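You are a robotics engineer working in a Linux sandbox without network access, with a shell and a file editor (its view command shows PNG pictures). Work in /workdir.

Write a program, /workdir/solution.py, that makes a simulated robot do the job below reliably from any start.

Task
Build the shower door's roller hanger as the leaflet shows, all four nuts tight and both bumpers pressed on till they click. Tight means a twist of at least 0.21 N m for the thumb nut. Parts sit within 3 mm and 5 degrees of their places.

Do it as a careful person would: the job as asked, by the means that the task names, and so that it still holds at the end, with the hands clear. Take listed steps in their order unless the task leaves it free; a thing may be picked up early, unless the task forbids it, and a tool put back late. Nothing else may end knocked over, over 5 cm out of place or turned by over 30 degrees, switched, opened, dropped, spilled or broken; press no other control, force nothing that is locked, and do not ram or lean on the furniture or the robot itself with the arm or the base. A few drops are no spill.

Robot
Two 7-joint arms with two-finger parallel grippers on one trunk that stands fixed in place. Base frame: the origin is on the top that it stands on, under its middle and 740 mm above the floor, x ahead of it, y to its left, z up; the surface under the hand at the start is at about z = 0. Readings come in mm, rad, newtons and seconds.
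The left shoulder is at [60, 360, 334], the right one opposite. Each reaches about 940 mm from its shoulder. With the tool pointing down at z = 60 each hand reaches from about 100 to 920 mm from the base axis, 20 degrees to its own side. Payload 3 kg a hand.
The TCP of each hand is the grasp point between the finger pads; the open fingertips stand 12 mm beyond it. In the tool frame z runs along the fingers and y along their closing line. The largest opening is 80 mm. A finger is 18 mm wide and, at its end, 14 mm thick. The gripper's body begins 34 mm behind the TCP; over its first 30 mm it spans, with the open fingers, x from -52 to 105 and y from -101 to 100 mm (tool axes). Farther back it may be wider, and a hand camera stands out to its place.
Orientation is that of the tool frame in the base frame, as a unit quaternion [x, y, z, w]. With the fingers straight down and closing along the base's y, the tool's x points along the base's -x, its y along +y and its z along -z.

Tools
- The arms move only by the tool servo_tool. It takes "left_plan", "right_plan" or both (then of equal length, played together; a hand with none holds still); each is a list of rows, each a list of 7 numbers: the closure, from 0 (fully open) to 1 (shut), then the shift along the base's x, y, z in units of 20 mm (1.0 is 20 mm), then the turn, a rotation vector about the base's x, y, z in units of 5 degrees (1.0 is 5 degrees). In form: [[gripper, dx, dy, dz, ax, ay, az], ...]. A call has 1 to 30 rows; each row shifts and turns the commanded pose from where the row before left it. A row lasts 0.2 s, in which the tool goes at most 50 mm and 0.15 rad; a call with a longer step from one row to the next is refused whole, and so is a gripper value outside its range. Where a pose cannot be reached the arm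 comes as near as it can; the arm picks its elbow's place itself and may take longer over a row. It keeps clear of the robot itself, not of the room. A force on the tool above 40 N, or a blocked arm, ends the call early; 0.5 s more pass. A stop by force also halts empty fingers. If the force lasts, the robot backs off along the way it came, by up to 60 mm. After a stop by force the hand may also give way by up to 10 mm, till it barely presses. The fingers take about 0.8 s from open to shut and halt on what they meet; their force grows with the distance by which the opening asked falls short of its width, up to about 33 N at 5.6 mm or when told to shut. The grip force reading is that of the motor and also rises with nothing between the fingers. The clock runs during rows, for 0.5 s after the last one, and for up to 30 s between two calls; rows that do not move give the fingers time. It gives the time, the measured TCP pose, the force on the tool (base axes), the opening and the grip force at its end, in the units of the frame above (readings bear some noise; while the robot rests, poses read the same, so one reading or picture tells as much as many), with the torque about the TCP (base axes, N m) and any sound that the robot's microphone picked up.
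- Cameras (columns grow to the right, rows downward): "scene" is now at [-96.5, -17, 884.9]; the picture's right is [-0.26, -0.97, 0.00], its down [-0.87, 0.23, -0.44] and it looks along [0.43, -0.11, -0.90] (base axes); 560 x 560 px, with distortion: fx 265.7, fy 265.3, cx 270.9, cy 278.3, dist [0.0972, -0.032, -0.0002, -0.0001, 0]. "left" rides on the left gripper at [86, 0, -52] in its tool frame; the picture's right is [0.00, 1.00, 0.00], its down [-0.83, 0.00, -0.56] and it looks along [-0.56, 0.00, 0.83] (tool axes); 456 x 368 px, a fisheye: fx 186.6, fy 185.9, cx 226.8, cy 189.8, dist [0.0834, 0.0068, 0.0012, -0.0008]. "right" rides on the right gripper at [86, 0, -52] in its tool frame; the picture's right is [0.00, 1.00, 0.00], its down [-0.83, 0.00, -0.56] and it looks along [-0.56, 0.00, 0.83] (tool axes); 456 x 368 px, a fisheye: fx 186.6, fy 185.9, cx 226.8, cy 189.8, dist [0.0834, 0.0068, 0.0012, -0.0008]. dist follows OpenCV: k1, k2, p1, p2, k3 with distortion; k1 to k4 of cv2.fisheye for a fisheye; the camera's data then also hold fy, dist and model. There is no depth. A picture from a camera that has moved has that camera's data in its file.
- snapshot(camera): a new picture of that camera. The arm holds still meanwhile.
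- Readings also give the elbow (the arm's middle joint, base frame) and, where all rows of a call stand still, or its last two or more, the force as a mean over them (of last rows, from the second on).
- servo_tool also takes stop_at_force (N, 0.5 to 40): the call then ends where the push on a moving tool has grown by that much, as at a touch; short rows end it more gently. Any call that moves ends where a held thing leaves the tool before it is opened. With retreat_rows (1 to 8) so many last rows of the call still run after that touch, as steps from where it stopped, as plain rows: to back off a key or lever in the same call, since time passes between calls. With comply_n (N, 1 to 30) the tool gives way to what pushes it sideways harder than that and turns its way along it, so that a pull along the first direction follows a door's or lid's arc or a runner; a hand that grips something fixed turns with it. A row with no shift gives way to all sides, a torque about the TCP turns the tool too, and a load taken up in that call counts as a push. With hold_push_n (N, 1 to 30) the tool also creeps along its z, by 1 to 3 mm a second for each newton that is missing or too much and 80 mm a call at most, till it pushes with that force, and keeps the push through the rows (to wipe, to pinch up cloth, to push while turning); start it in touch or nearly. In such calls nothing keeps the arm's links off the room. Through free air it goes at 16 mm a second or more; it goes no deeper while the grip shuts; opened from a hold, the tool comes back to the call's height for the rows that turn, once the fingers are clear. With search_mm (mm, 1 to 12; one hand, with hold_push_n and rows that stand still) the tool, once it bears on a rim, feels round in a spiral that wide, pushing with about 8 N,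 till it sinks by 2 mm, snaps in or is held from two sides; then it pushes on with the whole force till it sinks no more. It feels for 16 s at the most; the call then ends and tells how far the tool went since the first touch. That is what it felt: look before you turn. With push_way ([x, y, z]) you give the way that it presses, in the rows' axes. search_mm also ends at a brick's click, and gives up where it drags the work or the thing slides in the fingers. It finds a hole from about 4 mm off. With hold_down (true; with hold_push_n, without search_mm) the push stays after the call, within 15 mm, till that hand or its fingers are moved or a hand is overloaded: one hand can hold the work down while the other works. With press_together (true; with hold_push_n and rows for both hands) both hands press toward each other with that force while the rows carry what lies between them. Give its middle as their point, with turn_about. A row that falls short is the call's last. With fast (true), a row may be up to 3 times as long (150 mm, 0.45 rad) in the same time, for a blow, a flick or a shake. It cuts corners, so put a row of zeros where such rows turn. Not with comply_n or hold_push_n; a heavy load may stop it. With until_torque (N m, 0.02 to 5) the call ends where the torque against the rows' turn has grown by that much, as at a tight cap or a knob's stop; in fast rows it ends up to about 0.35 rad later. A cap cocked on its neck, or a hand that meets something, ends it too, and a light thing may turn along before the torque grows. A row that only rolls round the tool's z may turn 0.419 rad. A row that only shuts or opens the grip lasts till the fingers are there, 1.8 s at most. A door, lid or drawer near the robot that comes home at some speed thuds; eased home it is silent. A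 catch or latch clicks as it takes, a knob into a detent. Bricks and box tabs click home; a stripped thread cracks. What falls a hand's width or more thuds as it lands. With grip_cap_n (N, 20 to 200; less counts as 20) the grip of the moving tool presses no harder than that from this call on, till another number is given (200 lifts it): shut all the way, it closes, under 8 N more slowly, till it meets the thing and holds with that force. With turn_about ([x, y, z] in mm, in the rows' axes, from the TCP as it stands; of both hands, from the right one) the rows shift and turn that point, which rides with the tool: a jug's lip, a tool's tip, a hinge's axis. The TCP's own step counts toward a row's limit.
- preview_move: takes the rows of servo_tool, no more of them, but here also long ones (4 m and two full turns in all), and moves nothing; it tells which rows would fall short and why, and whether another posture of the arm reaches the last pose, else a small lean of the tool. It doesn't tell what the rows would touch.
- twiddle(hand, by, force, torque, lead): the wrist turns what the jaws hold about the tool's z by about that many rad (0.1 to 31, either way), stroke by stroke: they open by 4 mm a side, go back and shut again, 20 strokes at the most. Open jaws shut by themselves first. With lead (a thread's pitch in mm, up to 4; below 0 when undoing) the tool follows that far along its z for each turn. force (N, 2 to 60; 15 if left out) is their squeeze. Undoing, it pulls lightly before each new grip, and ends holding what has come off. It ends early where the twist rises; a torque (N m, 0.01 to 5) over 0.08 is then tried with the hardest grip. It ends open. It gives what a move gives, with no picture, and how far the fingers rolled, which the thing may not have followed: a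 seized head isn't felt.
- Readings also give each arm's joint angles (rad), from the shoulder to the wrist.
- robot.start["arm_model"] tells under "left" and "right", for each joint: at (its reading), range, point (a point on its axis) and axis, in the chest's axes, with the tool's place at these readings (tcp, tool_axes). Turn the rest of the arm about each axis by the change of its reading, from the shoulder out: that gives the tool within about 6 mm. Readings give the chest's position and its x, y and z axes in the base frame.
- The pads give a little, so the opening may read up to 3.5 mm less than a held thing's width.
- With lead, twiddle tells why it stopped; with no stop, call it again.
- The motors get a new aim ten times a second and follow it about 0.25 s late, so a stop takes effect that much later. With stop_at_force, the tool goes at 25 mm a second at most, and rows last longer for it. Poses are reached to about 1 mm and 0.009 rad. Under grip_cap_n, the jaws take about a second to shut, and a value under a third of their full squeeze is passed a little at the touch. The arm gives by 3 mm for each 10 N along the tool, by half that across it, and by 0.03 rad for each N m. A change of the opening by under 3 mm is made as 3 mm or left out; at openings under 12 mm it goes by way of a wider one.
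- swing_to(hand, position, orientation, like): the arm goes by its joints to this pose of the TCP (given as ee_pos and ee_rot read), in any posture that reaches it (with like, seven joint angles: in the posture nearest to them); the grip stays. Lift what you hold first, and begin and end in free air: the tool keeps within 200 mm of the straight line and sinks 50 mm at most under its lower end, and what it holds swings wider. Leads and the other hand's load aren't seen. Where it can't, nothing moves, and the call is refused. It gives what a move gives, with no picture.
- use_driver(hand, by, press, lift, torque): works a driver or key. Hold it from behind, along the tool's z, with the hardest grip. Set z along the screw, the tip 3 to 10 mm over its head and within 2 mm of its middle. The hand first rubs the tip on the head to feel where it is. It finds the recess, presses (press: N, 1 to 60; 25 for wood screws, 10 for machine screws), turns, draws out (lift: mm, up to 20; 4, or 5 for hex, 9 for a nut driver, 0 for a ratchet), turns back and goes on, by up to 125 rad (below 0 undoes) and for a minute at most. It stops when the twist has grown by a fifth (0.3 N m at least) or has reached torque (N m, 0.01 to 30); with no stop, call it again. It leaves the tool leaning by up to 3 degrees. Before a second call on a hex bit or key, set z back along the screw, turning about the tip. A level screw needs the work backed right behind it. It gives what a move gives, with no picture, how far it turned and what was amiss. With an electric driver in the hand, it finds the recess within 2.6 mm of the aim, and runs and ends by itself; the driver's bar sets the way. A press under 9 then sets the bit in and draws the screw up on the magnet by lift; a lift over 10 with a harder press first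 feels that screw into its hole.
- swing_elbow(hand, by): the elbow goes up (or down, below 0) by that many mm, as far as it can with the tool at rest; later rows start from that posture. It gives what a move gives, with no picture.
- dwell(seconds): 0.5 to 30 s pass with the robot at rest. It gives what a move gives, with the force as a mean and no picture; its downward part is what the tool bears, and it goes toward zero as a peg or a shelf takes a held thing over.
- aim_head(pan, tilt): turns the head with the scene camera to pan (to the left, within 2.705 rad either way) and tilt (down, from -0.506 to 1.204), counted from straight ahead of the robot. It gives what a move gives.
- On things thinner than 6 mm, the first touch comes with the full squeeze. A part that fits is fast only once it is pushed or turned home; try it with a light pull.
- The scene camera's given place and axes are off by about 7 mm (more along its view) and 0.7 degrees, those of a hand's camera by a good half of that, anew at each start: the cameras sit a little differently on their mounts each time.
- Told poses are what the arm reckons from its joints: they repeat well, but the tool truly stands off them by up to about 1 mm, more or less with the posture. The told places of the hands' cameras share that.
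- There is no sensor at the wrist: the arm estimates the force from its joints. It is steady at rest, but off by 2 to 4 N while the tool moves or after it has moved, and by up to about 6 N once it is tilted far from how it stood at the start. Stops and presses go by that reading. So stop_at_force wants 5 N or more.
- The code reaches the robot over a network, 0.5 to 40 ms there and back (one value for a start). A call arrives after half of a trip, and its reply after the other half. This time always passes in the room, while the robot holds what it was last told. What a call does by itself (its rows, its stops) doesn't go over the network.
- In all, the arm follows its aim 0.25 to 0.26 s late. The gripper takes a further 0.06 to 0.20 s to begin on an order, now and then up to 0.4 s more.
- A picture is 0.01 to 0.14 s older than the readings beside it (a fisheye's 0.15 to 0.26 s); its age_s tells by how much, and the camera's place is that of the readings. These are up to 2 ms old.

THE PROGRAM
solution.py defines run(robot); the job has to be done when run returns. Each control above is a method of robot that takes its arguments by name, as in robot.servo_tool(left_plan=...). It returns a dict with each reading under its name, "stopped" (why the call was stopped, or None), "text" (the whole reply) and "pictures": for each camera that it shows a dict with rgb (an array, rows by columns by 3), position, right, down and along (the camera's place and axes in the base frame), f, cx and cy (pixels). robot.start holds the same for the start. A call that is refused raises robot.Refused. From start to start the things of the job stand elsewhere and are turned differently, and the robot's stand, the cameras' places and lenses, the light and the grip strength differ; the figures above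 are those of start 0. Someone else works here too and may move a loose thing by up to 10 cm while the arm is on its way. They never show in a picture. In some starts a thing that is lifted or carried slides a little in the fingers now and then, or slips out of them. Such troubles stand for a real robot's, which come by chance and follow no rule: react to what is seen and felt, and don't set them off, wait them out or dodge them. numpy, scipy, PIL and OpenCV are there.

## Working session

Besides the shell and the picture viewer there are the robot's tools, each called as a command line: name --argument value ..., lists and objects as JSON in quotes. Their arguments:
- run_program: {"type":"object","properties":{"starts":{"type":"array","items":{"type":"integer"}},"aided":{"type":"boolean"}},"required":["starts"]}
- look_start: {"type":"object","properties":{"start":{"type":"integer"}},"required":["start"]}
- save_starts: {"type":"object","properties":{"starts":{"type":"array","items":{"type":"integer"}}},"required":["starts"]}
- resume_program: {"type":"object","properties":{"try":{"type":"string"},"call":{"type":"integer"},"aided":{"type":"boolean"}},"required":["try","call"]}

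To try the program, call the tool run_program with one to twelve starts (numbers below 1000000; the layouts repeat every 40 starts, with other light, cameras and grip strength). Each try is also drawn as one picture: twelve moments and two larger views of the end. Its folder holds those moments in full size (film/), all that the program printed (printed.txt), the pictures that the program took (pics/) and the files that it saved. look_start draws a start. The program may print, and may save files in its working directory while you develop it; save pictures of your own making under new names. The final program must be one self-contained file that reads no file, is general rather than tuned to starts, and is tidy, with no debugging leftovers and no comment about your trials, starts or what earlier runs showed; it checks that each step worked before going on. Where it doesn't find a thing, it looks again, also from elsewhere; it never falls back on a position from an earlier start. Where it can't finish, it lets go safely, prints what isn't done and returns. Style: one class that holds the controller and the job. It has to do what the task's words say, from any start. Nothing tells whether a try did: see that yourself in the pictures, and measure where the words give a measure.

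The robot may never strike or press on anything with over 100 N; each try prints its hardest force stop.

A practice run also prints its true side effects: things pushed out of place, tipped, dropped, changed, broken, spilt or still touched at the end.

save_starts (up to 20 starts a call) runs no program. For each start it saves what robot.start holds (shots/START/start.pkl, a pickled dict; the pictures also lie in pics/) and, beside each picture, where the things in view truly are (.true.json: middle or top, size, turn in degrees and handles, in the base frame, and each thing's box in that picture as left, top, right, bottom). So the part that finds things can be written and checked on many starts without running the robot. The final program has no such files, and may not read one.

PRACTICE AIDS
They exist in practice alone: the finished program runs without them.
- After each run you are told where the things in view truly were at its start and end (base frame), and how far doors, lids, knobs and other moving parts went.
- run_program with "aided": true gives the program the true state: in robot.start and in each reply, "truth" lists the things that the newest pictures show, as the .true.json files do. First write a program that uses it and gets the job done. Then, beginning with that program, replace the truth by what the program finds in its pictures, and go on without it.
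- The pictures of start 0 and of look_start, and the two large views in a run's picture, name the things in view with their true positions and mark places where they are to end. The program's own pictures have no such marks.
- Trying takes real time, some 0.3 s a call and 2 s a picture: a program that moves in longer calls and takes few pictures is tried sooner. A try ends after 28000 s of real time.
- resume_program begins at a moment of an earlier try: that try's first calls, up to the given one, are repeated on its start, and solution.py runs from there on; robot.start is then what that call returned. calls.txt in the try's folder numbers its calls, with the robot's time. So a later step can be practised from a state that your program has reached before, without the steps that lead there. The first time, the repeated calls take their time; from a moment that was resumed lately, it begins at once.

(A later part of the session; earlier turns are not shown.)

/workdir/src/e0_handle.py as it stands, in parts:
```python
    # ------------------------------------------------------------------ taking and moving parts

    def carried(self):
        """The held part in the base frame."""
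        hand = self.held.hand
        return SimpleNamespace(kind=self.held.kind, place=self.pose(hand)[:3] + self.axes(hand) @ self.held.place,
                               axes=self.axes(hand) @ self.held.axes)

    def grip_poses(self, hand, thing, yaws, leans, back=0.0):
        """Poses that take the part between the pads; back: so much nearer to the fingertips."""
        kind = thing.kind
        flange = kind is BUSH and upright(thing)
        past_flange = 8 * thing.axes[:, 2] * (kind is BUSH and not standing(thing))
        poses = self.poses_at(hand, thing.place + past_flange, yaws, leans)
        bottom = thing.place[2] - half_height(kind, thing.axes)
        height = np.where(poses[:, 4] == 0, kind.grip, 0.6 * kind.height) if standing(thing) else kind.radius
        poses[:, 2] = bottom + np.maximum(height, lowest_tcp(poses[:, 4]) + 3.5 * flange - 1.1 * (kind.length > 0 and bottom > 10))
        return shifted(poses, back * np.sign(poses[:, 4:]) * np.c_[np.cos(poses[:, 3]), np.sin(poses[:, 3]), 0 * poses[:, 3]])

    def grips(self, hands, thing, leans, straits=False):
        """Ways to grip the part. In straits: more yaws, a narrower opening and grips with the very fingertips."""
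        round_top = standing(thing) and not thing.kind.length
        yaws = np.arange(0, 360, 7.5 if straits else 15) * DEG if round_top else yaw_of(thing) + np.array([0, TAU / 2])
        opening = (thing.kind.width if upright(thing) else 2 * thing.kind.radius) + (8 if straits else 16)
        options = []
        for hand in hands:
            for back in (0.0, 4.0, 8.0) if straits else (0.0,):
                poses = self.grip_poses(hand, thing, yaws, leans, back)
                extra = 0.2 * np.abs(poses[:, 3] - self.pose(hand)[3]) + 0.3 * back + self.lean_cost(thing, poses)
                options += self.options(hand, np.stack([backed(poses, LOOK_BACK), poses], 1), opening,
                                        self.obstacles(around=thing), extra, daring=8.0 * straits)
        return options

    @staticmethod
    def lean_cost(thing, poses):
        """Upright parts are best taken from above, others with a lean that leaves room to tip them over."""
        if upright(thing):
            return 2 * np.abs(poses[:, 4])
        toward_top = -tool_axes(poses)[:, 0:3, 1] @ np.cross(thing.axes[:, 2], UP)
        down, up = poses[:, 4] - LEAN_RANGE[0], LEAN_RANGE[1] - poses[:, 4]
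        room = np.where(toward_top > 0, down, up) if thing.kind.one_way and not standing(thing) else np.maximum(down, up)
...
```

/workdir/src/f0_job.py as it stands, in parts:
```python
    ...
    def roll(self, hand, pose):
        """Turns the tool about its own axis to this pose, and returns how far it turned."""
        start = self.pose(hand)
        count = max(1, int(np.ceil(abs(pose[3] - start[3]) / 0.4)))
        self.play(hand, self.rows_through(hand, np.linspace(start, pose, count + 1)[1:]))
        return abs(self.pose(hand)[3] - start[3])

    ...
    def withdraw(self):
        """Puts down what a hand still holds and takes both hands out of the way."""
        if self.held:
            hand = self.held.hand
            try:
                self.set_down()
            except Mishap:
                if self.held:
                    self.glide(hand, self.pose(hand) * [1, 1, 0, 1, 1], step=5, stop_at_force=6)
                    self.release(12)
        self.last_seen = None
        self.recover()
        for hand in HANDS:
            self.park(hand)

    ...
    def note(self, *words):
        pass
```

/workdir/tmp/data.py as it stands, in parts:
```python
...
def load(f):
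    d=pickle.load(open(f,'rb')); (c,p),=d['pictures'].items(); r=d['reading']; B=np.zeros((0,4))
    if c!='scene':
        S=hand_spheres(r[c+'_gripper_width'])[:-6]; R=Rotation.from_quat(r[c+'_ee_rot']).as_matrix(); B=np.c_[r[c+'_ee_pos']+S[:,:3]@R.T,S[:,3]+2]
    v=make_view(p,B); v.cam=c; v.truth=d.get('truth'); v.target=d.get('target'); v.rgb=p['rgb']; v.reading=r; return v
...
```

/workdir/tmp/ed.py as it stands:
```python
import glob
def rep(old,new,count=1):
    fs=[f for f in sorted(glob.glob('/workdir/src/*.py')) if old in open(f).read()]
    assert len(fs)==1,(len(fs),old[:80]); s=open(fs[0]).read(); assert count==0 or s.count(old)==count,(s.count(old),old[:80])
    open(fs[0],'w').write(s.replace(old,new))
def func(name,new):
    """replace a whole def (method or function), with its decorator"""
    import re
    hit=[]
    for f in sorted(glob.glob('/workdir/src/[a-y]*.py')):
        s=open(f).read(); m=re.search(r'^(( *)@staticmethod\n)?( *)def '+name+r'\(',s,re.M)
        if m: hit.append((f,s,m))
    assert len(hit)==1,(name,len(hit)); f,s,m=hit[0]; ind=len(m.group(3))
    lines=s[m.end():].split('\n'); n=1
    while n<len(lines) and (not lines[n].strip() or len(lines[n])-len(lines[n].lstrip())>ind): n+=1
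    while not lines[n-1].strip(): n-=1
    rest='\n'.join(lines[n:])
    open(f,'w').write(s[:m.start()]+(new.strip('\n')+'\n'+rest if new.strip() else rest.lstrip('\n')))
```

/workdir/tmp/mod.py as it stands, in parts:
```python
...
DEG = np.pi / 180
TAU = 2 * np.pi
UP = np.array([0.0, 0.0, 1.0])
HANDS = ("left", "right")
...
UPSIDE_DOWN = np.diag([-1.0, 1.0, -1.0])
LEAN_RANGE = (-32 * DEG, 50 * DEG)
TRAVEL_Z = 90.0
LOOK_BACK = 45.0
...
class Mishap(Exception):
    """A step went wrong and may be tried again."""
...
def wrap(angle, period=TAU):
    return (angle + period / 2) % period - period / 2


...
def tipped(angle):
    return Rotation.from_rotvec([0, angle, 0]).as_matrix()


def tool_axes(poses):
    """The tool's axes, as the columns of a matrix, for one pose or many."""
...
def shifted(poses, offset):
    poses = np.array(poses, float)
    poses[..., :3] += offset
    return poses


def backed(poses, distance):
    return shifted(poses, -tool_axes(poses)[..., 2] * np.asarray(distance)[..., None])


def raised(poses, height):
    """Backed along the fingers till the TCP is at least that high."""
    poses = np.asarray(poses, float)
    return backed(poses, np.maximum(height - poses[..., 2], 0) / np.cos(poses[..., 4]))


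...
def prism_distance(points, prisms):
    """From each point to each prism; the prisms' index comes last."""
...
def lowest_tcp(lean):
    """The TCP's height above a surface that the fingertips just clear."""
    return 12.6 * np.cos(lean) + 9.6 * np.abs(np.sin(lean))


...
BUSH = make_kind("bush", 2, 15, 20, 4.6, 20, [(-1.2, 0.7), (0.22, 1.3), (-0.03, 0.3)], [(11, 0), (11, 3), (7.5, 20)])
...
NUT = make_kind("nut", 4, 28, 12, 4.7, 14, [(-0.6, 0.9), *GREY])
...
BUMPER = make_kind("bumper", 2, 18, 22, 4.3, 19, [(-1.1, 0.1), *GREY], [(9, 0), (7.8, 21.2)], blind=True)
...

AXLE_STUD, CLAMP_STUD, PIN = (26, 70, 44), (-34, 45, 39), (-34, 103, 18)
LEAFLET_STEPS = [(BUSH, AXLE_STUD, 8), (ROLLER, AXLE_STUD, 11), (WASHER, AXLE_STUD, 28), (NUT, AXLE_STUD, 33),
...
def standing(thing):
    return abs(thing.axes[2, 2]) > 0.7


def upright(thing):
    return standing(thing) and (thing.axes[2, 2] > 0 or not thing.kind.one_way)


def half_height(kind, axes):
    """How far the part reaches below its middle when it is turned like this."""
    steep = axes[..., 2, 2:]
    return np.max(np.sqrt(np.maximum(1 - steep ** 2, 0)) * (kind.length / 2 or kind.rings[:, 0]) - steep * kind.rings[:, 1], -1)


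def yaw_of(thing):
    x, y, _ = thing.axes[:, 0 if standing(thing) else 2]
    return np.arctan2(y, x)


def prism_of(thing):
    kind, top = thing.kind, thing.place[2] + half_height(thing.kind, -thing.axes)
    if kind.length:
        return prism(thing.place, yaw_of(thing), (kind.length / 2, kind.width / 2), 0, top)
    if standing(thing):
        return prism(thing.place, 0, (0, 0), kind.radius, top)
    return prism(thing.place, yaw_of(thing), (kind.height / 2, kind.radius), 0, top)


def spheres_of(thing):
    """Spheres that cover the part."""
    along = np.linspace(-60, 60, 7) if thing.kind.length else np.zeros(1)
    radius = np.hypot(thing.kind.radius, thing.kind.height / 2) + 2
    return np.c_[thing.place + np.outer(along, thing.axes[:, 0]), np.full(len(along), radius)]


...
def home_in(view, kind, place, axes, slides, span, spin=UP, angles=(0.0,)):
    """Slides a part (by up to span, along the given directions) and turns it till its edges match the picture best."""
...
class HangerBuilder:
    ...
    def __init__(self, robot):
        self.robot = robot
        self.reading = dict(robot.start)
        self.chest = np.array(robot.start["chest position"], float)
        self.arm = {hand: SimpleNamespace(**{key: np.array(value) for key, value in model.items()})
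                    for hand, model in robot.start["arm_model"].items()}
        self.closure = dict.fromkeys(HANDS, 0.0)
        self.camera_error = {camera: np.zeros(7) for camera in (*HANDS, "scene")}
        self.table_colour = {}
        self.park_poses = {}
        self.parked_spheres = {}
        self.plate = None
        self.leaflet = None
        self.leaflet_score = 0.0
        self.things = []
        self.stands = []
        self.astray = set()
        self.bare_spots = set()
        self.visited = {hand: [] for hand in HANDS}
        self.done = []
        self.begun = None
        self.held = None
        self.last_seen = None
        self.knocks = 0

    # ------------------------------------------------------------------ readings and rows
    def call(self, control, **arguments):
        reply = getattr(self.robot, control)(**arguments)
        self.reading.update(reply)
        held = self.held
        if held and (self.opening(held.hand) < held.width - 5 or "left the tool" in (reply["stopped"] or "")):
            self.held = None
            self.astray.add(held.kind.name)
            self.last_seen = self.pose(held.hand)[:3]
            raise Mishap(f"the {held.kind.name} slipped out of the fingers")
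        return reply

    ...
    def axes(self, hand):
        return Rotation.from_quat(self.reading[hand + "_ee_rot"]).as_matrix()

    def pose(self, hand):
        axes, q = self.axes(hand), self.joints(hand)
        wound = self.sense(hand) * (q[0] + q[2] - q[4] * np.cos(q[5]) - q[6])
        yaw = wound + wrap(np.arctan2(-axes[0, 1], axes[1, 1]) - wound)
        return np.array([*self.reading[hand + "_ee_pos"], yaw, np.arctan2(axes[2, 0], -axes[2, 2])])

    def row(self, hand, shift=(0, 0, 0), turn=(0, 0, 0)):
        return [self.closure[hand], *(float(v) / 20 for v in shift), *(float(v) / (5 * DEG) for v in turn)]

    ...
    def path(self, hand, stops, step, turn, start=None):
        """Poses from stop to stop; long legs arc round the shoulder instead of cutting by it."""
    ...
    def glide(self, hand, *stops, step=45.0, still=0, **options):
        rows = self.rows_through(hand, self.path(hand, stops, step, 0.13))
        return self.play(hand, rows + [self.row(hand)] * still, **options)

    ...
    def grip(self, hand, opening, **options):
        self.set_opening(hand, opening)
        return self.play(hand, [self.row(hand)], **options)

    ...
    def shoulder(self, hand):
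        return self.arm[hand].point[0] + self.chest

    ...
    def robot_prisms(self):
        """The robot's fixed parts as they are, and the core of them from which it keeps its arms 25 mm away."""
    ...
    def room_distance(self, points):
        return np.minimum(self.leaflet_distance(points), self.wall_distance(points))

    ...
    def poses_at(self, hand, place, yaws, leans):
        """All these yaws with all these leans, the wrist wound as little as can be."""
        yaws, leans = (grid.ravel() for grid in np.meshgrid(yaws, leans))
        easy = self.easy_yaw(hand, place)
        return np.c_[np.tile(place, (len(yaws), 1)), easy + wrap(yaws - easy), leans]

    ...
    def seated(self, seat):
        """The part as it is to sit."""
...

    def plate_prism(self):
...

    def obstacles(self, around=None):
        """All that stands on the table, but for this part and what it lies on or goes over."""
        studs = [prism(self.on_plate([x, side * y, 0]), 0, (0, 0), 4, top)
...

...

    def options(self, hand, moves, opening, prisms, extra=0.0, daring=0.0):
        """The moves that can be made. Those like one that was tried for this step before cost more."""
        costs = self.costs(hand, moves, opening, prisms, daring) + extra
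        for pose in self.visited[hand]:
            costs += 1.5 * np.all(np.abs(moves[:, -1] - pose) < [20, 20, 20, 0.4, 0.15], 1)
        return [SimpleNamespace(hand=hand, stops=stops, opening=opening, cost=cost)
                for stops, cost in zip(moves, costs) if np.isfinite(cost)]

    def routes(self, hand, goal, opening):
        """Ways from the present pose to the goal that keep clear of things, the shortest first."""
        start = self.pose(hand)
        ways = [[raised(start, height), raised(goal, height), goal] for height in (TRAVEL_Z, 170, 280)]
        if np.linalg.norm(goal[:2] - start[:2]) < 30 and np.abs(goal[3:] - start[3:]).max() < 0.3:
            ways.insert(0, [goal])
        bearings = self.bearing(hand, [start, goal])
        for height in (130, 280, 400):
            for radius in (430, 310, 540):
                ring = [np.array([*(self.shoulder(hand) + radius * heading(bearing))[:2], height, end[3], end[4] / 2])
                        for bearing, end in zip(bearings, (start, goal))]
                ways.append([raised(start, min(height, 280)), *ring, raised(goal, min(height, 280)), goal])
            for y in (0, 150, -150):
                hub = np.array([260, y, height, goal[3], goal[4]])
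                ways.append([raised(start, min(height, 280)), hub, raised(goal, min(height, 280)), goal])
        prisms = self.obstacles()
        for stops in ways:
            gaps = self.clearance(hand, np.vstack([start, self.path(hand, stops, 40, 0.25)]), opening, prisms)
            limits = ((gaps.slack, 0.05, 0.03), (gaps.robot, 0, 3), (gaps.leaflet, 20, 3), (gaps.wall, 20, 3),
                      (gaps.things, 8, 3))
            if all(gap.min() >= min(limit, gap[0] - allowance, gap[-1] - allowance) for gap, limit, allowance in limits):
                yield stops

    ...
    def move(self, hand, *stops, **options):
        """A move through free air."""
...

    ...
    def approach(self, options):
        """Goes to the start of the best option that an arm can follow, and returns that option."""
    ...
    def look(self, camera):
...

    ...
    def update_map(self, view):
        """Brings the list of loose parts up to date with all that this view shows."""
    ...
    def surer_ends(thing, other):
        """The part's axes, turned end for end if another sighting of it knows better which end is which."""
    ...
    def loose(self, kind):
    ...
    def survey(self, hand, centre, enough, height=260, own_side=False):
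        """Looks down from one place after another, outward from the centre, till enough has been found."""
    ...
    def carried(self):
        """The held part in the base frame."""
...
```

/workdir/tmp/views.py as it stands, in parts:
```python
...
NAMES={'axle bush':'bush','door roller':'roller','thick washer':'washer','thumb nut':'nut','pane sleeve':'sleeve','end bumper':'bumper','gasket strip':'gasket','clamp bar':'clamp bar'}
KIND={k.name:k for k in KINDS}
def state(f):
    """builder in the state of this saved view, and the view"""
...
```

View /workdir/tmp/a.png

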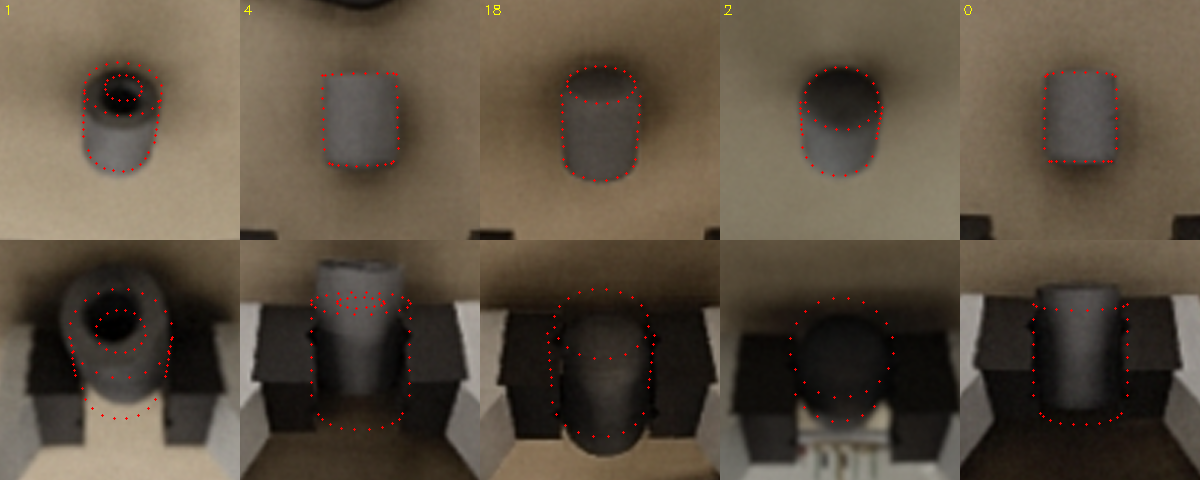

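```bash
cd /workdir/tmp; cat > an5.py <<'E'
from views import *
from multiprocessing import Pool
def f(f):
    d=pickle.load(open(f,'rb'))
    if not d['held'] or not d['truth'] or list(d['pictures'])[0]!=d['held']['hand']: return
    b,v=state(f); C=b.carried(); A=b.axes(v.camera); k=C.kind
    T=[t for t in v.truth if NAMES.get(t['name'])==k.name]
    if not T: return
    t=min(T,key=lambda t:np.linalg.norm(t['centre']-C.place)); true=(t['centre']-C.place)@A
    if np.linalg.norm(true)>20: return
    t0=time.process_time()
    s0=home_in(v,k,C.place,C.axes,A.T[[0,2]],0.7)
    lying=abs(b.held.axes[0,2])>0.5
    fit=home_in(v,k,C.place,C.axes,A.T[[0,2]],12 if k is BUMPER else 5,A[:,1],np.arange(-40,41,5)*DEG if k.length else np.arange(-20,21,10)*DEG)
    rot=Rotation.from_matrix(fit.axes@C.axes.T).as_rotvec()@A[:,1]/DEG
    tilt=np.arccos(fit.axes[2,2])/DEG
    return f[14:],k.name,v.who,true,(fit.place-C.place)@A,rot,s0.score,fit.score,t['tilt'],tilt,np.arccos(C.axes[2,2])/DEG,time.process_time()-t0
with Pool(2) as p: R=[r for r in p.map(f,sorted(glob.glob('/workdir/runs/019_*/v*.pkl'))) if r]
pickle.dump(R,open('hold.pkl','wb'))
E
OMP_NUM_THREADS=1 python3 an5.py; cat > an6.py <<'E'
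from views import *
R=pickle.load(open('hold.pkl','rb'))
for k in KIND:
    S=[r for r in R if r[1]==k]; e=np.array([r[4]-r[3] for r in S]); tr=np.array([r[3] for r in S])
    print(k,len(S),'err med',np.median(e,0)[[0,2]],'mad',1.5*np.median(np.abs(e-np.median(e,0)),0)[[0,2]],'belief sd',tr.std(0)[[0,2]],'rot',np.percentile([r[5] for r in S],[5,50,95]).round(),'s0',np.percentile([r[6] for r in S],[5,50]),'gain',np.percentile([r[7]-r[6] for r in S],[50,90,100]),'cpu',np.mean([r[-1] for r in S]).round(2))
for r in R:
    if r[7]-r[6]>0.1 or np.abs(r[3][[0,2]]).max()>2.5: print(r[0][4:-4],r[1],'true',r[3][[0,2]],'fit',r[4][[0,2]],'rot %.0f s0 %.2f s %.2f tilt true %d fit %.0f belief %.0f'%r[5:11])
E
python3 an6.py
```

```text
gasket 24 err med [ 0.07 -0.2 ] mad [0.75 0.46] belief sd [0.61 0.62] rot [-1.  0.  0.] s0 [0.48 0.59] gain [0.   0.02 0.03] cpu 0.26
clamp bar 23 err med [-0.15 -0.54] mad [1.   0.92] belief sd [0.54 0.42] rot [-1.  0.  1.] s0 [0.36 0.48] gain [0.01 0.03 0.54] cpu 0.24
roller 56 err med [ 0.09 -0.43] mad [0.81 0.67] belief sd [0.57 0.36] rot [-2. -1.  1.] s0 [0.38 0.46] gain [0.01 0.02 0.03] cpu 0.09
washer 48 err med [-4.23  3.19] mad [1.14 0.83] belief sd [0.62 0.44] rot [-5. -1.  1.] s0 [0.35 0.42] gain [0.06 0.11 0.16] cpu 0.04
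bush 61 err med [-3.2   1.48] mad [1.28 1.16] belief sd [0.64 0.3 ] rot [ 1.  7. 10.] s0 [0.29 0.39] gain [0.05 0.07 0.09] cpu 0.04
sleeve 95 err med [-5.95  3.33] mad [1.07 0.83] belief sd [0.83 0.31] rot [-6. -1.  3.] s0 [0.41 0.51] gain [0.07 0.12 0.16] cpu 0.03
nut 105 err med [-1.71  0.38] mad [1.16 1.01] belief sd [0.74 0.37] rot [-3. -1.  1.] s0 [0.38 0.51] gain [0.   0.03 0.11] cpu 0.04
bumper 136 err med [-4.93  1.93] mad [8.05 3.88] belief sd [2.09 1.11] rot [-20.   0.  20.] s0 [0.17 0.26] gain [0.08 0.19 0.29] cpu 0.11
start0/v035_hover washer true [ 0.14 -0.1 ] fit [-5.19  3.07] rot 0 s0 0.40 s 0.50 tilt true 1 fit 0 belief 0
start0/v055_hover sleeve true [ 0.81 -0.4 ] fit [-5.96  3.59] rot 1 s0 0.48 s 0.60 tilt true 0 fit 1 belief 0
start0/v075_set_down nut true [-0.79 -0.31] fit [-5.24  0.31] rot -26 s0 0.47 s 0.58 tilt true 0 fit 26 belief 0
start0/v082_pick bumper true [ 0.65 -0.14] fit [-5.21  0.09] rot -23 s0 0.31 s 0.42 tilt true 93 fit 70 belief 93
start0/v086_pick bumper true [2.97 2.54] fit [-2.54  4.79] rot 15 s0 0.09 s 0.29 tilt true 93 fit 109 belief 93
start0/v087_set_down bumper true [3.17 2.29] fit [0.29 1.99] rot -20 s0 0.14 s 0.30 tilt true 11 fit 9 belief 11
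start0/v090_pick bumper true [ 0.77 -0.9 ] fit [-9.68  3.76] rot 2 s0 0.22 s 0.33 tilt true 2 fit 2 belief 0
start1/v077_hover sleeve true [0.14 0.  ] fit [-6.28  3.97] rot 0 s0 0.55 s 0.65 tilt true 0 fit 0 belief 0
start1/v081_hover sleeve true [ 0.25 -0.1 ] fit [-6.25  4.25] rot 2 s0 0.47 s 0.58 tilt true 0 fit 1 belief 0
start1/v100_pick bumper true [11.69 -3.14] fit [13.08 -5.65] rot 10 s0 0.24 s 0.32 tilt true 94 fit 97 belief 87
start1/v101_set_down bumper true [11.61 -3.71] fit [11.48 -4.88] rot 8 s0 0.25 s 0.37 tilt true 97 fit 98 belief 90
start1/v112_set_down bumper true [ 2.84 -1.63] fit [-11.     7.96] rot 27 s0 0.25 s 0.42 tilt true 105 fit 78 belief 105
start1/v120_pick bumper true [ 0.87 -0.29] fit [-5.56 -0.14] rot -16 s0 0.46 s 0.56 tilt true 180 fit 164 belief 180
start1/v121_set_down bumper true [ 0.63 -0.18] fit [-10.74   1.21] rot -26 s0 0.35 s 0.50 tilt true 106 fit 80 belief 106
start1/v125_set_down bumper true [ 1.63 -0.57] fit [-2.83  1.54] rot 11 s0 0.26 s 0.42 tilt true 90 fit 79 belief 90
start1/v130_pick bumper true [-0.17 -0.54] fit [-12.64   8.21] rot 14 s0 0.28 s 0.40 tilt true 93 fit 101 belief 87
start1/v131_set_down bumper true [-0.41 -0.88] fit [-11.63   8.91] rot 20 s0 0.30 s 0.48 tilt true 96 fit 110 belief 90
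start1/v141_pick bumper true [1.21 0.23] fit [-3.68  0.37] rot 26 s0 0.19 s 0.32 tilt true 92 fit 112 belief 87
start1/v145_pick bumper true [-1.49 -0.01] fit [-5.45  6.2 ] rot 20 s0 0.27 s 0.41 tilt true 94 fit 73 belief 93
start1/v146_set_down bumper true [-2.16  0.01] fit [0.08 0.27] rot 16 s0 0.52 s 0.63 tilt true 19 fit 2 belief 18
start12/v069_hover sleeve true [-1.15 -0.6 ] fit [-5.75  3.73] rot 4 s0 0.36 s 0.52 tilt true 1 fit 4 belief 0
start18/v099_pick bumper true [ 0.47 -0.54] fit [ 1.81 -2.2 ] rot 11 s0 0.24 s 0.37 tilt true 93 fit 83 belief 93
start18/v103_pick bumper true [-4.42 -1.65] fit [-6.89 -1.58] rot 10 s0 0.18 s 0.31 tilt true 94 fit 83 belief 93
start18/v104_set_down bumper true [-4.34 -0.88] fit [-12.89   6.33] rot 8 s0 0.13 s 0.35 tilt true 90 fit 82 belief 90
start18/v116_pick bumper true [-1.84 -0.38] fit [-12.02   5.2 ] rot -8 s0 0.33 s 0.45 tilt true 94 fit 102 belief 93
start18/v124_hover bumper true [-0.04 -0.4 ] fit [ 4.36 -3.1 ] rot -20 s0 0.20 s 0.32 tilt true 2 fit 20 belief 0
start19/v077_hover sleeve true [-0.01  0.1 ] fit [-5.9   3.62] rot 2 s0 0.46 s 0.59 tilt true 0 fit 2 belief 0
start19/v122_pick bumper true [-0.05 -0.67] fit [-7.79  2.67] rot 4 s0 0.32 s 0.54 tilt true 93 fit 90 belief 87
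start19/v123_set_down bumper true [-0.43 -0.8 ] fit [-5.64  2.21] rot 5 s0 0.44 s 0.60 tilt true 97 fit 95 belief 90
start19/v126_pick bumper true [ 0.95 -1.14] fit [-4.49 -0.44] rot 7 s0 0.34 s 0.44 tilt true 93 fit 86 belief 93
start2/v041_hover washer true [ 0.5 -0. ] fit [-4.77  2.94] rot 0 s0 0.45 s 0.55 tilt true 0 fit 0 belief 0
start2/v063_hover sleeve true [0.63 0.1 ] fit [-6.03  3.6 ] rot 0 s0 0.51 s 0.62 tilt true 0 fit 0 belief 0
start2/v067_set_down sleeve true [-0.16  0.3 ] fit [-5.32  3.28] rot -2 s0 0.57 s 0.73 tilt true 1 fit 2 belief 0
start2/v070_pick sleeve true [0.2 0. ] fit [-6.06  4.02] rot -3 s0 0.54 s 0.64 tilt true 0 fit 3 belief 0
start2/v071_hover sleeve true [-0.27 -0.  ] fit [-6.21  4.54] rot 3 s0 0.44 s 0.58 tilt true 1 fit 4 belief 0
start2/v072_set_down sleeve true [ 0.1 -0. ] fit [-6.1   4.11] rot 2 s0 0.45 s 0.59 tilt true 0 fit 2 belief 0
start2/v100_set_down bumper true [ 0.04 -2.81] fit [-1.15 -1.68] rot -9 s0 0.34 s 0.41 tilt true 96 fit 99 belief 90
start2/v103_pick bumper true [ 0.33 -1.7 ] fit [-10.92   3.02] rot 15 s0 0.26 s 0.43 tilt true 93 fit 78 belief 93
start2/v104_set_down bumper true [ 0.13 -1.4 ] fit [-1.6  -0.28] rot 15 s0 0.31 s 0.46 tilt true 89 fit 75 belief 90
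start2/v107_pick bumper true [ 1.55 -0.65] fit [ 4.06 -3.94] rot 9 s0 0.44 s 0.64 tilt true 93 fit 84 belief 93
start2/v108_set_down bumper true [ 1.69 -0.89] fit [ 3.82 -3.38] rot 10 s0 0.43 s 0.63 tilt true 89 fit 80 belief 90
start2/v112_set_down bumper true [ 0.16 -1.13] fit [ 0.35 -1.06] rot 10 s0 0.41 s 0.51 tilt true 90 fit 80 belief 90
start2/v115_pick bumper true [-1.8  -1.64] fit [-12.58   2.89] rot -8 s0 0.21 s 0.49 tilt true 94 fit 101 belief 93
start2/v116_set_down bumper true [-3.31 -1.63] fit [-1.89 -2.36] rot 8 s0 0.16 s 0.45 tilt true 91 fit 82 belief 90
start2/v119_pick bumper true [-6.15  2.19] fit [-7.45  2.47] rot 10 s0 0.30 s 0.50 tilt true 93 fit 83 belief 93
start2/v120_set_down bumper true [-6.18  1.85] fit [-6.04  1.69] rot 0 s0 0.42 s 0.56 tilt true 18 fit 18 belief 18
start22/v034_hover washer true [-0.12 -0.6 ] fit [-6.28  3.14] rot 1 s0 0.31 s 0.46 tilt true 0 fit 0 belief 0
start22/v047_pick nut true [ 2.68 -1.66] fit [4.85 5.21] rot 20 s0 0.03 s 0.10 tilt true 0 fit 20 belief 0
start22/v048_set_down nut true [ 3.05 -1.37] fit [ 0.89 -1.85] rot -2 s0 0.45 s 0.45 tilt true 10 fit 9 belief 10
start22/v068_set_down sleeve true [ 0.99 -1.14] fit [-5.41  2.02] rot -1 s0 0.58 s 0.69 tilt true 0 fit 1 belief 0
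start22/v076_hover clamp bar true [-0.08  1.9 ] fit [-2.25 -1.42] rot 30 s0 0.01 s 0.54 tilt true 33 fit 30 belief 0
start28/v105_set_down bumper true [ 1.02 -0.26] fit [0.14 3.05] rot 24 s0 0.45 s 0.58 tilt true 90 fit 66 belief 90
start28/v112_pick bumper true [-0.62  0.  ] fit [-7.53  4.1 ] rot -17 s0 0.22 s 0.32 tilt true 0 fit 17 belief 0
start28/v113_hover bumper true [-0.45 -0.1 ] fit [10.57  5.02] rot -22 s0 0.18 s 0.29 tilt true 0 fit 22 belief 0
start3/v071_hover gasket true [-0.66  2.7 ] fit [0.24 1.83] rot 0 s0 0.62 s 0.62 tilt true 1 fit 0 belief 0
start3/v081_set_down sleeve true [ 0.95 -0.4 ] fit [-6.24  3.99] rot 2 s0 0.46 s 0.59 tilt true 0 fit 2 belief 0
start3/v089_set_down sleeve true [ 1.17 -0.71] fit [-6.46  4.26] rot 2 s0 0.44 s 0.58 tilt true 0 fit 2 belief 0
start3/v093_set_down sleeve true [2.55 0.01] fit [-5.2  3.7] rot 2 s0 0.50 s 0.59 tilt true 1 fit 2 belief 0
start3/v097_set_down sleeve true [ 0.13 -0.4 ] fit [-6.41  3.48] rot 2 s0 0.43 s 0.59 tilt true 0 fit 2 belief 0
start3/v104_set_down sleeve true [ 1.03 -0.01] fit [-5.46  3.31] rot 3 s0 0.47 s 0.59 tilt true 0 fit 3 belief 0
start3/v112_set_down sleeve true [ 0.93 -0.6 ] fit [-5.85  2.44] rot 3 s0 0.47 s 0.57 tilt true 0 fit 3 belief 0
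start3/v116_set_down sleeve true [0.34 0.29] fit [-5.45  3.21] rot 3 s0 0.42 s 0.54 tilt true 0 fit 3 belief 0
start3/v156_set_down sleeve true [ 0.25 -0.25] fit [-5.9   4.02] rot -6 s0 0.44 s 0.58 tilt true 0 fit 6 belief 0
start3/v160_set_down sleeve true [ 0.89 -0.4 ] fit [-6.35  3.52] rot 2 s0 0.45 s 0.55 tilt true 0 fit 1 belief 0
start4/v043_hover washer true [-0.76 -0.7 ] fit [-4.98  2.49] rot 0 s0 0.39 s 0.53 tilt true 1 fit 0 belief 0
start4/v063_hover sleeve true [ 0.95 -0.4 ] fit [-5.9   3.55] rot 0 s0 0.47 s 0.60 tilt true 0 fit 0 belief 0
start4/v071_hover sleeve true [ 0.61 -0.2 ] fit [-5.02  2.75] rot 1 s0 0.51 s 0.63 tilt true 0 fit 0 belief 0
start4/v090_pick bumper true [6.15 4.69] fit [-2.49  8.94] rot 21 s0 0.00 s 0.24 tilt true 91 fit 114 belief 93
start4/v091_set_down bumper true [6.27 5.65] fit [-2.62 10.16] rot 8 s0 0.02 s 0.29 tilt true 17 fit 27 belief 19
start4/v099_set_down bumper true [ 2.27 -0.39] fit [-10.54  12.79] rot -30 s0 0.18 s 0.40 tilt true 1 fit 30 belief 0
start4/v102_pick bumper true [ 1.08 -1.  ] fit [-12.4    4.78] rot -17 s0 0.17 s 0.31 tilt true 0 fit 17 belief 0
start4/v103_set_down bumper true [ 1.27 -1.3 ] fit [-13.01  11.63] rot -17 s0 0.23 s 0.36 tilt true 0 fit 17 belief 0
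start4/v137_pick bumper true [1.51 0.41] fit [-11.73   8.97] rot -1 s0 0.26 s 0.41 tilt true 0 fit 1 belief 0
start4/v138_set_down bumper true [1.28 0.56] fit [-12.87  13.16] rot -19 s0 0.17 s 0.38 tilt true 0 fit 19 belief 0
start4/v156_pick bumper true [ 1.24 -0.26] fit [-12.99   4.93] rot 2 s0 0.25 s 0.35 tilt true 0 fit 2 belief 0
start4/v160_pick bumper true [ 1.53 -1.59] fit [-13.49   3.99] rot 0 s0 0.16 s 0.35 tilt true 1 fit 0 belief 0
start4/v165_set_down bumper true [ 2.07 -0.86] fit [-6.74  4.  ] rot 0 s0 0.22 s 0.33 tilt true 0 fit 0 belief 0
start4/v171_pick bumper true [1.51 0.1 ] fit [-12.74   5.83] rot -20 s0 0.21 s 0.35 tilt true 0 fit 20 belief 0
start4/v175_pick bumper true [ 1.22 -0.71] fit [-11.55   2.66] rot -24 s0 0.24 s 0.44 tilt true 0 fit 24 belief 0
start4/v176_set_down bumper true [ 1.08 -0.54] fit [-9.91  6.86] rot -3 s0 0.24 s 0.40 tilt true 1 fit 3 belief 0
start4/v179_pick bumper true [0.41 0.11] fit [-13.26  10.97] rot 1 s0 0.25 s 0.35 tilt true 3 fit 1 belief 0
start4/v183_pick bumper true [ 3.21 -0.7 ] fit [-12.29   5.11] rot -8 s0 0.25 s 0.38 tilt true 0 fit 8 belief 0
start4/v184_set_down bumper true [ 2.1  -0.97] fit [-1.95  0.52] rot -9 s0 0.24 s 0.36 tilt true 0 fit 9 belief 0
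start7/v041_hover washer true [-0.21  0.4 ] fit [-4.95  3.43] rot -1 s0 0.50 s 0.61 tilt true 0 fit 0 belief 0
start7/v044_pick washer true [ 0.43 -0.5 ] fit [-6.18  3.73] rot 0 s0 0.34 s 0.47 tilt true 0 fit 0 belief 0
start7/v060_pick sleeve true [ 0.05 -0.  ] fit [-5.99  3.76] rot -6 s0 0.47 s 0.58 tilt true 0 fit 6 belief 0
start7/v061_hover sleeve true [-0.04  0.41] fit [-5.13  3.41] rot 3 s0 0.47 s 0.59 tilt true 0 fit 3 belief 0
start7/v094_pick bumper true [-0.58 -0.71] fit [-0.29 -0.92] rot 10 s0 0.41 s 0.56 tilt true 93 fit 83 belief 93
start7/v095_set_down bumper true [-0.2  -1.07] fit [-0.56 -0.9 ] rot 10 s0 0.42 s 0.58 tilt true 90 fit 80 belief 90
start7/v098_pick bumper true [-1.13 -0.64] fit [-1.37 -1.29] rot 9 s0 0.37 s 0.53 tilt true 91 fit 84 belief 93
start7/v099_set_down bumper true [-1.42 -0.75] fit [ 0.36 -2.18] rot 9 s0 0.38 s 0.50 tilt true 88 fit 80 belief 90/workdir/tmp/an5.py:17: RuntimeWarning: invalid value encountered in arccos
  return f[14:],k.name,v.who,true,(fit.place-C.place)@A,rot,s0.score,fit.score,t['tilt'],tilt,np.arccos(C.axes[2,2])/DEG,time.process_time()-t0
/workdir/tmp/an5.py:17: RuntimeWarning: invalid value encountered in arccos
  return f[14:],k.name,v.who,true,(fit.place-C.place)@A,rot,s0.score,fit.score,t['tilt'],tilt,np.arccos(C.axes[2,2])/DEG,time.process_time()-t0
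/workdir/tmp/an5.py:16: RuntimeWarning: invalid value encountered in arccos
  tilt=np.arccos(fit.axes[2,2])/DEG
```

```bash
cd /workdir; cp -r src tmp/src_019; python3 - <<'E'
import sys; sys.path.insert(0,'tmp')
from ed import *
rep("AXLE_STUD, CLAMP_STUD, PIN = (26, 70, 44), (-34, 45, 39), (-34, 103, 18)","AXLE_STUD, CLAMP_STUD, PIN = (26, 70, 44), (-33, 45, 39), (-33, 103, 18)")
rep("LEAN_RANGE = (-32 * DEG, 50 * DEG)\n","LEANS = np.array([-32, -25, -12, 0, 15, 30, 42, 50]) * DEG\nSTEEP_LEANS = np.array([-32, -25, 42, 50, 55]) * DEG\n")
rep("""    return 12.6 * np.cos(lean) + 9.6 * np.abs(np.sin(lean))
""","""    return 13.2 * np.cos(lean) + 9.8 * np.abs(np.sin(lean))


def by_fingertips(poses):
    \"\"\"The poses that bring the lowest of the shut fingertips to where these poses have the TCP.\"\"\"
    poses = np.asarray(poses, float)
    return shifted(backed(poses, 12), 9 * np.sign(poses[..., 4:]) * tool_axes(poses)[..., 0])


def hand_side(poses):
    \"\"\"The level direction from the fingertips to a leaning hand.\"\"\"
    return np.sign(poses[:, 4:]) * np.c_[np.cos(poses[:, 3]), np.sin(poses[:, 3]), np.zeros(len(poses))]
""")
rep("""        self.begun = None
        self.held = None
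""","""        self.begun = None
        self.seat_hands = HANDS
        self.seat_lean = 0.0
        self.held = None
""")
rep("self.opening(held.hand) < held.width - 5 or","self.opening(held.hand) < held.least or")
func("rows_through",'''
    def rows_through(self, hand, poses, start=None):
        """Rows to these poses from the measured pose, or from the pose given as the start."""
        place, axes = (self.pose(hand)[:3], self.axes(hand)) if start is None else (start[:3], tool_axes(start))
        turns = Rotation.from_matrix(np.concatenate([axes[None], tool_axes(poses)]))
        return [self.row(hand, shift, turn) for shift, turn in
                zip(np.diff(np.vstack([place, poses[:, :3]]), axis=0), (turns[1:] * turns[:-1].inv()).as_rotvec())]
''')
rep("""    def options(self, hand, moves, opening, prisms, extra=0.0, daring=0.0):
        \"\"\"The moves that can be made. Those like one that was tried for this step before cost more.\"\"\"""","""    def options(self, hand, moves, opening, prisms, extra=0.0, daring=0.0, thing=None):
        \"\"\"The moves that can be made. Those like one that was tried for this step before cost more.\"\"\"""")
rep("SimpleNamespace(hand=hand, stops=stops, opening=opening, cost=cost)","SimpleNamespace(hand=hand, stops=stops, opening=opening, cost=cost, thing=thing)")
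rep("""            for radius in (430, 310, 540):
                ring""","""            for radius in (430, 310, 540, 230):
                ring""")
rep("for height in (130, 280, 400):","for height in (130, 280, 400, 520):")
open('src/e0_handle.py','w').write('''    # ------------------------------------------------------------------ taking and moving parts

    def carried(self):
        """The held part in the base frame."""
        hand = self.held.hand
        return SimpleNamespace(kind=self.held.kind, place=self.pose(hand)[:3] + self.axes(hand) @ self.held.place,
                               axes=self.axes(hand) @ self.held.axes)

    def grip_poses(self, hand, thing, yaws, leans):
        """Poses that take the part between the pads; a lying bush is taken past its flange."""
        kind = thing.kind
        poses = self.poses_at(hand, thing.place, yaws, leans)
        if kind.one_way and not standing(thing):
            poses[across(thing, poses), :3] += (8 if kind is BUSH else -2) * thing.axes[:, 2]
        bottom = thing.place[2] - half_height(kind, thing.axes)
        height = np.where(poses[:, 4] == 0, kind.grip, 0.6 * kind.height) if standing(thing) else kind.radius
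        lowest = lowest_tcp(poses[:, 4]) + (3 if kind is BUSH and upright(thing) else -1.7 * (bottom > 10))
        poses[:, 2] = bottom + np.maximum(height, lowest)
        return poses

    def grips(self, hands, thing, leans, straits=False):
        """Ways to grip the part. In straits: any yaw, a narrower opening and grips with the very fingertips."""
        kind = thing.kind
        step = 180 if kind.length else 7.5 if straits else 15 if standing(thing) else 180
        opening = widest(thing) + 8 if straits else (kind.width if upright(thing) else 2 * kind.radius) + 16
        options = []
        for hand in hands:
            square = self.grip_poses(hand, thing, yaw_of(thing) + np.arange(0, 360, step) * DEG, leans)
            for back in (0.0, 4.0, 8.0) if straits else (0.0,):
                poses = shifted(square, back * hand_side(square))
                extra = 0.2 * np.abs(poses[:, 3] - self.pose(hand)[3]) + 0.5 * back + self.lean_cost(thing, poses)
                options += self.options(hand, np.stack([backed(poses, LOOK_BACK), poses], 1), opening,
                                        self.obstacles(around=thing), extra, 8.0 * straits, thing)
        return options

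    @staticmethod
    def lean_cost(thing, poses):
        """Parts are best taken from above, unless a lean leaves the wrist room to tip one over that is not upright."""
        from_above = 2 * np.abs(poses[:, 4])
        if upright(thing):
            return from_above
        toward_top = -tool_axes(poses)[..., 1] @ np.cross(thing.axes[:, 2], UP)
        down, up = poses[:, 4] - LEANS[0], LEANS[-1] - poses[:, 4]
        room = np.where(toward_top > 0, down, up) if thing.kind.one_way and not standing(thing) else np.maximum(down, up)
        square = across(thing, poses)
        return np.where(square & (room > 68 * DEG), 3 * (TAU / 4 - room), 20 + from_above + 3 * ~square)

    def drags(self, thing):
        """Ways to draw the part toward a leaning hand, with the shut fingertips on its top."""
        options = []
        for hand in HANDS:
            poses = self.poses_at(hand, np.r_[thing.place[:2], prism_of(thing)[-1]], np.arange(48) * 7.5 * DEG, STEEP_LEANS)
            poses = shifted(by_fingertips(poses), 0.3 * thing.kind.width * standing(thing) * hand_side(poses))
            moves = np.stack([backed(poses, LOOK_BACK), poses, shifted(poses, 45 * hand_side(poses))], 1)
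            options += self.options(hand, moves, 0, self.obstacles(around=thing), daring=8.0, thing=thing)
        return options

    def seat_options(self, hand, seat, lean):
        """Ways to bring a part over its seat and down, best with the plate's near end in view and room to turn."""
        kind, goal = seat.kind, self.seated(seat)
        poses = self.grip_poses(hand, goal, yaw_of(goal) + np.arange(0, 360, 180 if kind.length else 15) * DEG, [lean])
        moves = np.stack([shifted(poses, UP * (TRAVEL_Z - poses[:, 2:3])), poses], 1)
        hides_end = np.maximum(np.sin(poses[:, 3] - self.plate[3]) * np.sign(seat.middle[1]) - 0.3, 0)
        options = self.options(hand, moves, kind.width + 10, self.obstacles(around=goal),
                               5 * hides_end + 0.2 * np.abs(poses[:, 3] - self.pose(hand)[3]))
        yaws = np.array([option.stops[1, 3] for option in options])
        for option in options if kind is NUT else ():
            option.cost -= 0.7 * np.sum(np.abs(yaws - option.stops[1, 3]) < 0.85)
        return options

    def choose_hands(self, seat):
        """Settles which hands are to serve the seat and with what lean. A nut needs an upright hand with room to turn."""
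        for lean in [0.0] if seat.kind is NUT else sorted(LEANS[1:-2], key=abs):
            room = {hand: len(self.seat_options(hand, seat, lean)) for hand in HANDS}
            needed = min(max(room.values()), 12 if seat.kind is NUT else 2)
            if needed:
                self.seat_hands, self.seat_lean = [hand for hand in HANDS if room[hand] >= needed], lean
                return
        raise Mishap(f"no hand reaches the seat of the {seat.name}")

    def plans_to_take(self, things):
        """Lists of options, from the handiest on. A part that has fallen on the plate comes first."""
        on_plate = [thing for thing in things if prism_distance(thing.place * [1, 1, 0], self.plate_prism())[0] < 0]
        for group in (on_plate, things):
            yield [grip for thing in filter(upright, group) for grip in self.grips(self.seat_hands, thing, [self.seat_lean])]
            yield [grip for thing in group for grip in self.grips(HANDS, thing, LEANS)]
            yield [grip for thing in group for grip in self.grips(HANDS, thing, np.union1d(LEANS, STEEP_LEANS), True)]
        yield [drag for thing in things for drag in self.drags(thing)]

    def find(self, kind):
        """The loose parts of this kind; searches the table if none is known."""
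        for height in (230, 290, 190):
            centre = self.last_seen.get(kind.name, self.plate[:3])
            for hand in sorted(HANDS, key=self.parked):
                self.survey(hand, centre, lambda: self.loose(kind), height)
            if self.loose(kind):
                return self.loose(kind)
            self.astray.add(kind.name)
        raise Mishap(f"no {kind.name} is to be seen")

    def pick(self, kind):
        """Grips a part of this kind, after a close look at it, and lifts it."""
        for _ in range(8):
            option = next(filter(None, map(self.approach, self.plans_to_take(self.find(kind)))), None)
            if option is None:
                self.things = [thing for thing in self.things if thing.kind is not kind]
                raise Mishap(f"no {kind.name} can be reached")
            hand, old = option.hand, option.thing
            self.things = [thing for thing in self.things if thing is not old]
            self.update_map(self.look(hand))
            thing = min(self.loose(kind), key=lambda thing: np.linalg.norm(thing.place - old.place), default=None)
            if thing is None or np.linalg.norm(thing.place - old.place) > 8 or upright(thing) != upright(old):
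                self.lose(kind, old.place)
                continue
            thing.axes, thing.sure_of_ends = self.surer_ends(thing, old)
            turn = 0.0 if standing(thing) and not kind.length else wrap(yaw_of(thing) - yaw_of(old), TAU / 2)
            if abs(turn) > 0.25 or kind.one_way and thing.axes[:, 2] @ old.axes[:, 2] < 0:
                continue
            if option.opening:
                self.seize(hand, thing, option.stops[1] + np.r_[thing.place - old.place, turn, 0])
                return self.lift(hand)
            self.drag(hand, thing, *shifted(option.stops[1:], thing.place - old.place))
        raise Mishap(f"the {kind.name} is not where it was seen")

    def lose(self, kind, place):
        """From now on a part of this kind may lie any way up; it is to be looked for round this place first."""
        self.astray.add(kind.name)
        self.last_seen[kind.name] = place

    def settle(self, hand, goal):
        """Brings the tool to the goal as closely as the arm can."""
        for _ in range(3):
            error = self.pose(hand) - goal
            if np.linalg.norm(error[:2]) < 0.3 and abs(error[2]) < 0.6 and np.abs(error[3:]).max() < 0.006:
                break
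            self.move(hand, goal, still=1)

    def drag(self, hand, thing, start, end):
        self.move(hand, shifted(start, 8 * UP), step=20)
        self.glide(hand, shifted(start, -3 * UP), step=2, stop_at_force=6)
        pressing = shifted(self.pose(hand), -1.5 * UP)
        self.glide(hand, pressing, shifted(pressing, end[:3] - start[:3]), step=5)
        self.move(hand, shifted(self.pose(hand), 8 * UP), backed(end, LOOK_BACK), step=15)
        self.things = [other for other in self.things if other is not thing]
        self.lose(thing.kind, thing.place)
        self.update_map(self.look(hand))

    def seize(self, hand, thing, pose):
        kind = thing.kind
        square = across(thing, pose)
        least = (kind.width if square else min(kind.width, kind.height)) - 5
        self.move(hand, backed(pose, 28), step=20)
        self.settle(hand, backed(pose, 28))
        self.glide(hand, pose, step=4, stop_at_force=8)
        self.things = [other for other in self.things if other is not thing]
        if np.linalg.norm(self.pose(hand)[:3] - pose[:3]) > 3:
            self.lose(kind, thing.place)
            raise Mishap(f"the fingers do not get down round the {kind.name}")
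        self.grip(hand, 0)
        if not least < self.opening(hand) < widest(thing) + 2:
            self.lose(kind, thing.place)
            raise Mishap(f"the fingers did not close on the {kind.name}")
        place = (thing.place - self.pose(hand)[:3]) @ self.axes(hand) * [1, 0, 1]
        axes = self.axes(hand).T @ thing.axes
        self.held = SimpleNamespace(kind=kind, hand=hand, place=place, least=least, doubtful=False,
                                    axes=tipped(np.arctan2(axes[0, 2], axes[2, 2])) if square else axes)

    def lift(self, hand):
        clear = shifted(self.pose(hand), 14 * UP)
        self.move(hand, clear, raised(clear, TRAVEL_Z), step=20)

    def check_hold(self, view):
        """Makes sure that the part has not tipped between the fingers."""
        part, axes = self.carried(), self.axes(self.held.hand)
        straight, best = (home_in(view, part.kind, part.place, part.axes, axes.T[::2], 4, axes[:, 1], angles)
                          for angles in ([0.0], np.arange(-45, 46, 5) * DEG))
        self.note("hold", straight.score, best.score)
        if best.score > max(straight.score + 0.18, 0.4):
            self.held.axes, self.held.doubtful = axes.T @ best.axes, True
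            raise Mishap(f"the {part.kind.name} has tipped between the fingers")

    def held_tilt(self, leans):
        """The angle between the held part's bore and the vertical, for each of these leans."""
        upward = tool_axes(np.c_[np.zeros((len(leans), 4)), leans])[:, 2] @ self.held.axes[:, 2]
        return np.arccos(np.clip(upward if self.held.kind.one_way else np.abs(upward), -1, 1))

    def free_spots(self, hand):
        """Bare places on the table with room round them, the handiest first."""
        spots = np.array(list(self.bare_spots))
        room = np.minimum.reduce([prism_distance(spots, self.obstacles()).min(1) - self.held.kind.length / 2,
                                  prism_distance(spots, self.robot_prisms()[0]).min(1) - 70, self.room_distance(spots) - 50])
        strain = {either: np.maximum(np.abs(np.linalg.norm((spots - self.shoulder(either))[:, :2], axis=1) - 470) - 120, 0)
                  for either in HANDS}
        costs = (np.maximum(80 - room, 0) + strain[hand] / 2 + np.min([strain[either] for either in self.seat_hands], 0)
                 + np.linalg.norm(spots - self.pose(hand)[:3], axis=1) / 20)
        return spots[room > 30][np.argsort(costs[room > 30])]

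    def resting_options(self, spot):
        """Ways to set the held part down here: upright if the wrist can tip it so far, else on its side or other end."""
        held, options = self.held, []
        leans = np.linspace(LEANS[0], LEANS[-1], 42)
        for quarters in range(1 if held.kind.length else 3 if held.kind.one_way else 2):
            misses = np.abs(self.held_tilt(leans) - quarters * TAU / 4)
            best = np.argmin(misses + 0.05 * np.abs(leans))
            if misses[best] < 23 * DEG:
                poses = self.poses_at(held.hand, spot, np.arange(12) * 30 * DEG, [leans[best]])
                axes = tool_axes(poses)
                poses = shifted(poses, UP * half_height(held.kind, axes @ held.axes)[:, None] - axes @ held.place)
                poses[:, 2] = np.maximum(poses[:, 2], lowest_tcp(poses[:, 4]))
                extra = 30 * quarters + 0.2 * np.abs(poses[:, 3] - self.pose(held.hand)[3])
                options += self.options(held.hand, np.stack([shifted(poses, 45 * UP), poses], 1),
                                        self.opening(held.hand) + 16, self.obstacles(), extra)
        for option in options:
            axes = tool_axes(option.stops[1]) @ held.axes
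            option.thing = SimpleNamespace(kind=held.kind, place=spot + UP * half_height(held.kind, axes), axes=axes)
        return options

    def handy_resting_options(self):
        """Ways to set the held part down, weighed by how well it can be taken from there for its seat or to tip it."""
        options = []
        for rank, spot in enumerate(self.free_spots(self.held.hand)[:12]):
            for option in self.resting_options(spot):
                option.cost += 0.2 * rank
                options.append(option)
        weighed, good = [], 0
        for option in sorted(options, key=lambda option: option.cost):
            hands, leans = (self.seat_hands, [self.seat_lean]) if upright(option.thing) else (HANDS, STEEP_LEANS[:-1])
            again = np.mean(sorted([grip.cost for grip in self.grips(hands, option.thing, leans)] + [25, 25])[:2])
            option.cost += again
            weighed.append(option)
            good += again < 10
            if good == 6 or len(weighed) == 80:
                break
        return weighed

    def set_down(self):
        """Puts the held part on a free spot where it is easy to take again."""
        hand, kind = self.held.hand, self.held.kind
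        for _ in range(4):
            option = self.approach(self.handy_resting_options())
            if option is None:
                break
            view = self.look(hand)
            view.blockers = np.vstack([view.blockers, spheres_of(self.carried())])
            self.update_map(view)
            if prism_distance(option.thing.place * [1, 1, 0], self.obstacles()).min() < 25 + kind.length / 2:
                continue
            self.move(hand, shifted(option.stops[1], 16 * UP), step=20)
            self.glide(hand, option.stops[1], step=3, stop_at_force=6)
            self.release(16)
            self.move(hand, backed(self.pose(hand), LOOK_BACK), step=15)
            self.lose(kind, option.thing.place)
            self.update_map(self.look(hand))
            return
        raise Mishap(f"there is no free spot for the {kind.name}")

    def release(self, wider):
        hand, self.held = self.held.hand, None
        self.grip(hand, self.opening(hand) + wider)

    def take(self, kind):
        """Gets a part into a hand as its seat needs it; first sets it down elsewhere, or tips it over, if need be."""
        for _ in range(6):
            if not self.held:
                self.pick(kind)
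            if self.held.hand in self.seat_hands and self.held_tilt([self.seat_lean])[0] < 3 * DEG and not self.held.doubtful:
                return
            self.set_down()
        raise Mishap(f"the {kind.name} cannot be taken upright")

''')
rep('''def prism_of(thing):''','''def across(thing, poses):
    """Whether the fingers close square to the part's bore in these poses."""
    return np.abs(tool_axes(poses)[..., 1] @ thing.axes[:, 2]) < 0.2


def widest(thing):
    """The most that can lie between fingers that close on the part."""
    kind = thing.kind
    return kind.width if upright(thing) else 2 * kind.radius if standing(thing) else np.hypot(2 * kind.radius, kind.height)


def prism_of(thing):''')
rep("""            self.astray.add(held.kind.name)
            self.last_seen = self.pose(held.hand)[:3]
""","""            self.lose(held.kind, self.pose(held.hand)[:3])
""")
rep("        self.last_seen = None\n        self.knocks = 0","        self.last_seen = {}\n        self.knocks = 0")
E
sed -n 1,5p src/f0_job.py
```

```text
    # ------------------------------------------------------------------ the job

    def over_seat(self, seat, pose):
        """The pose, corrected so that the held part is just where it is to sit."""
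        goal = self.seated(seat)
```

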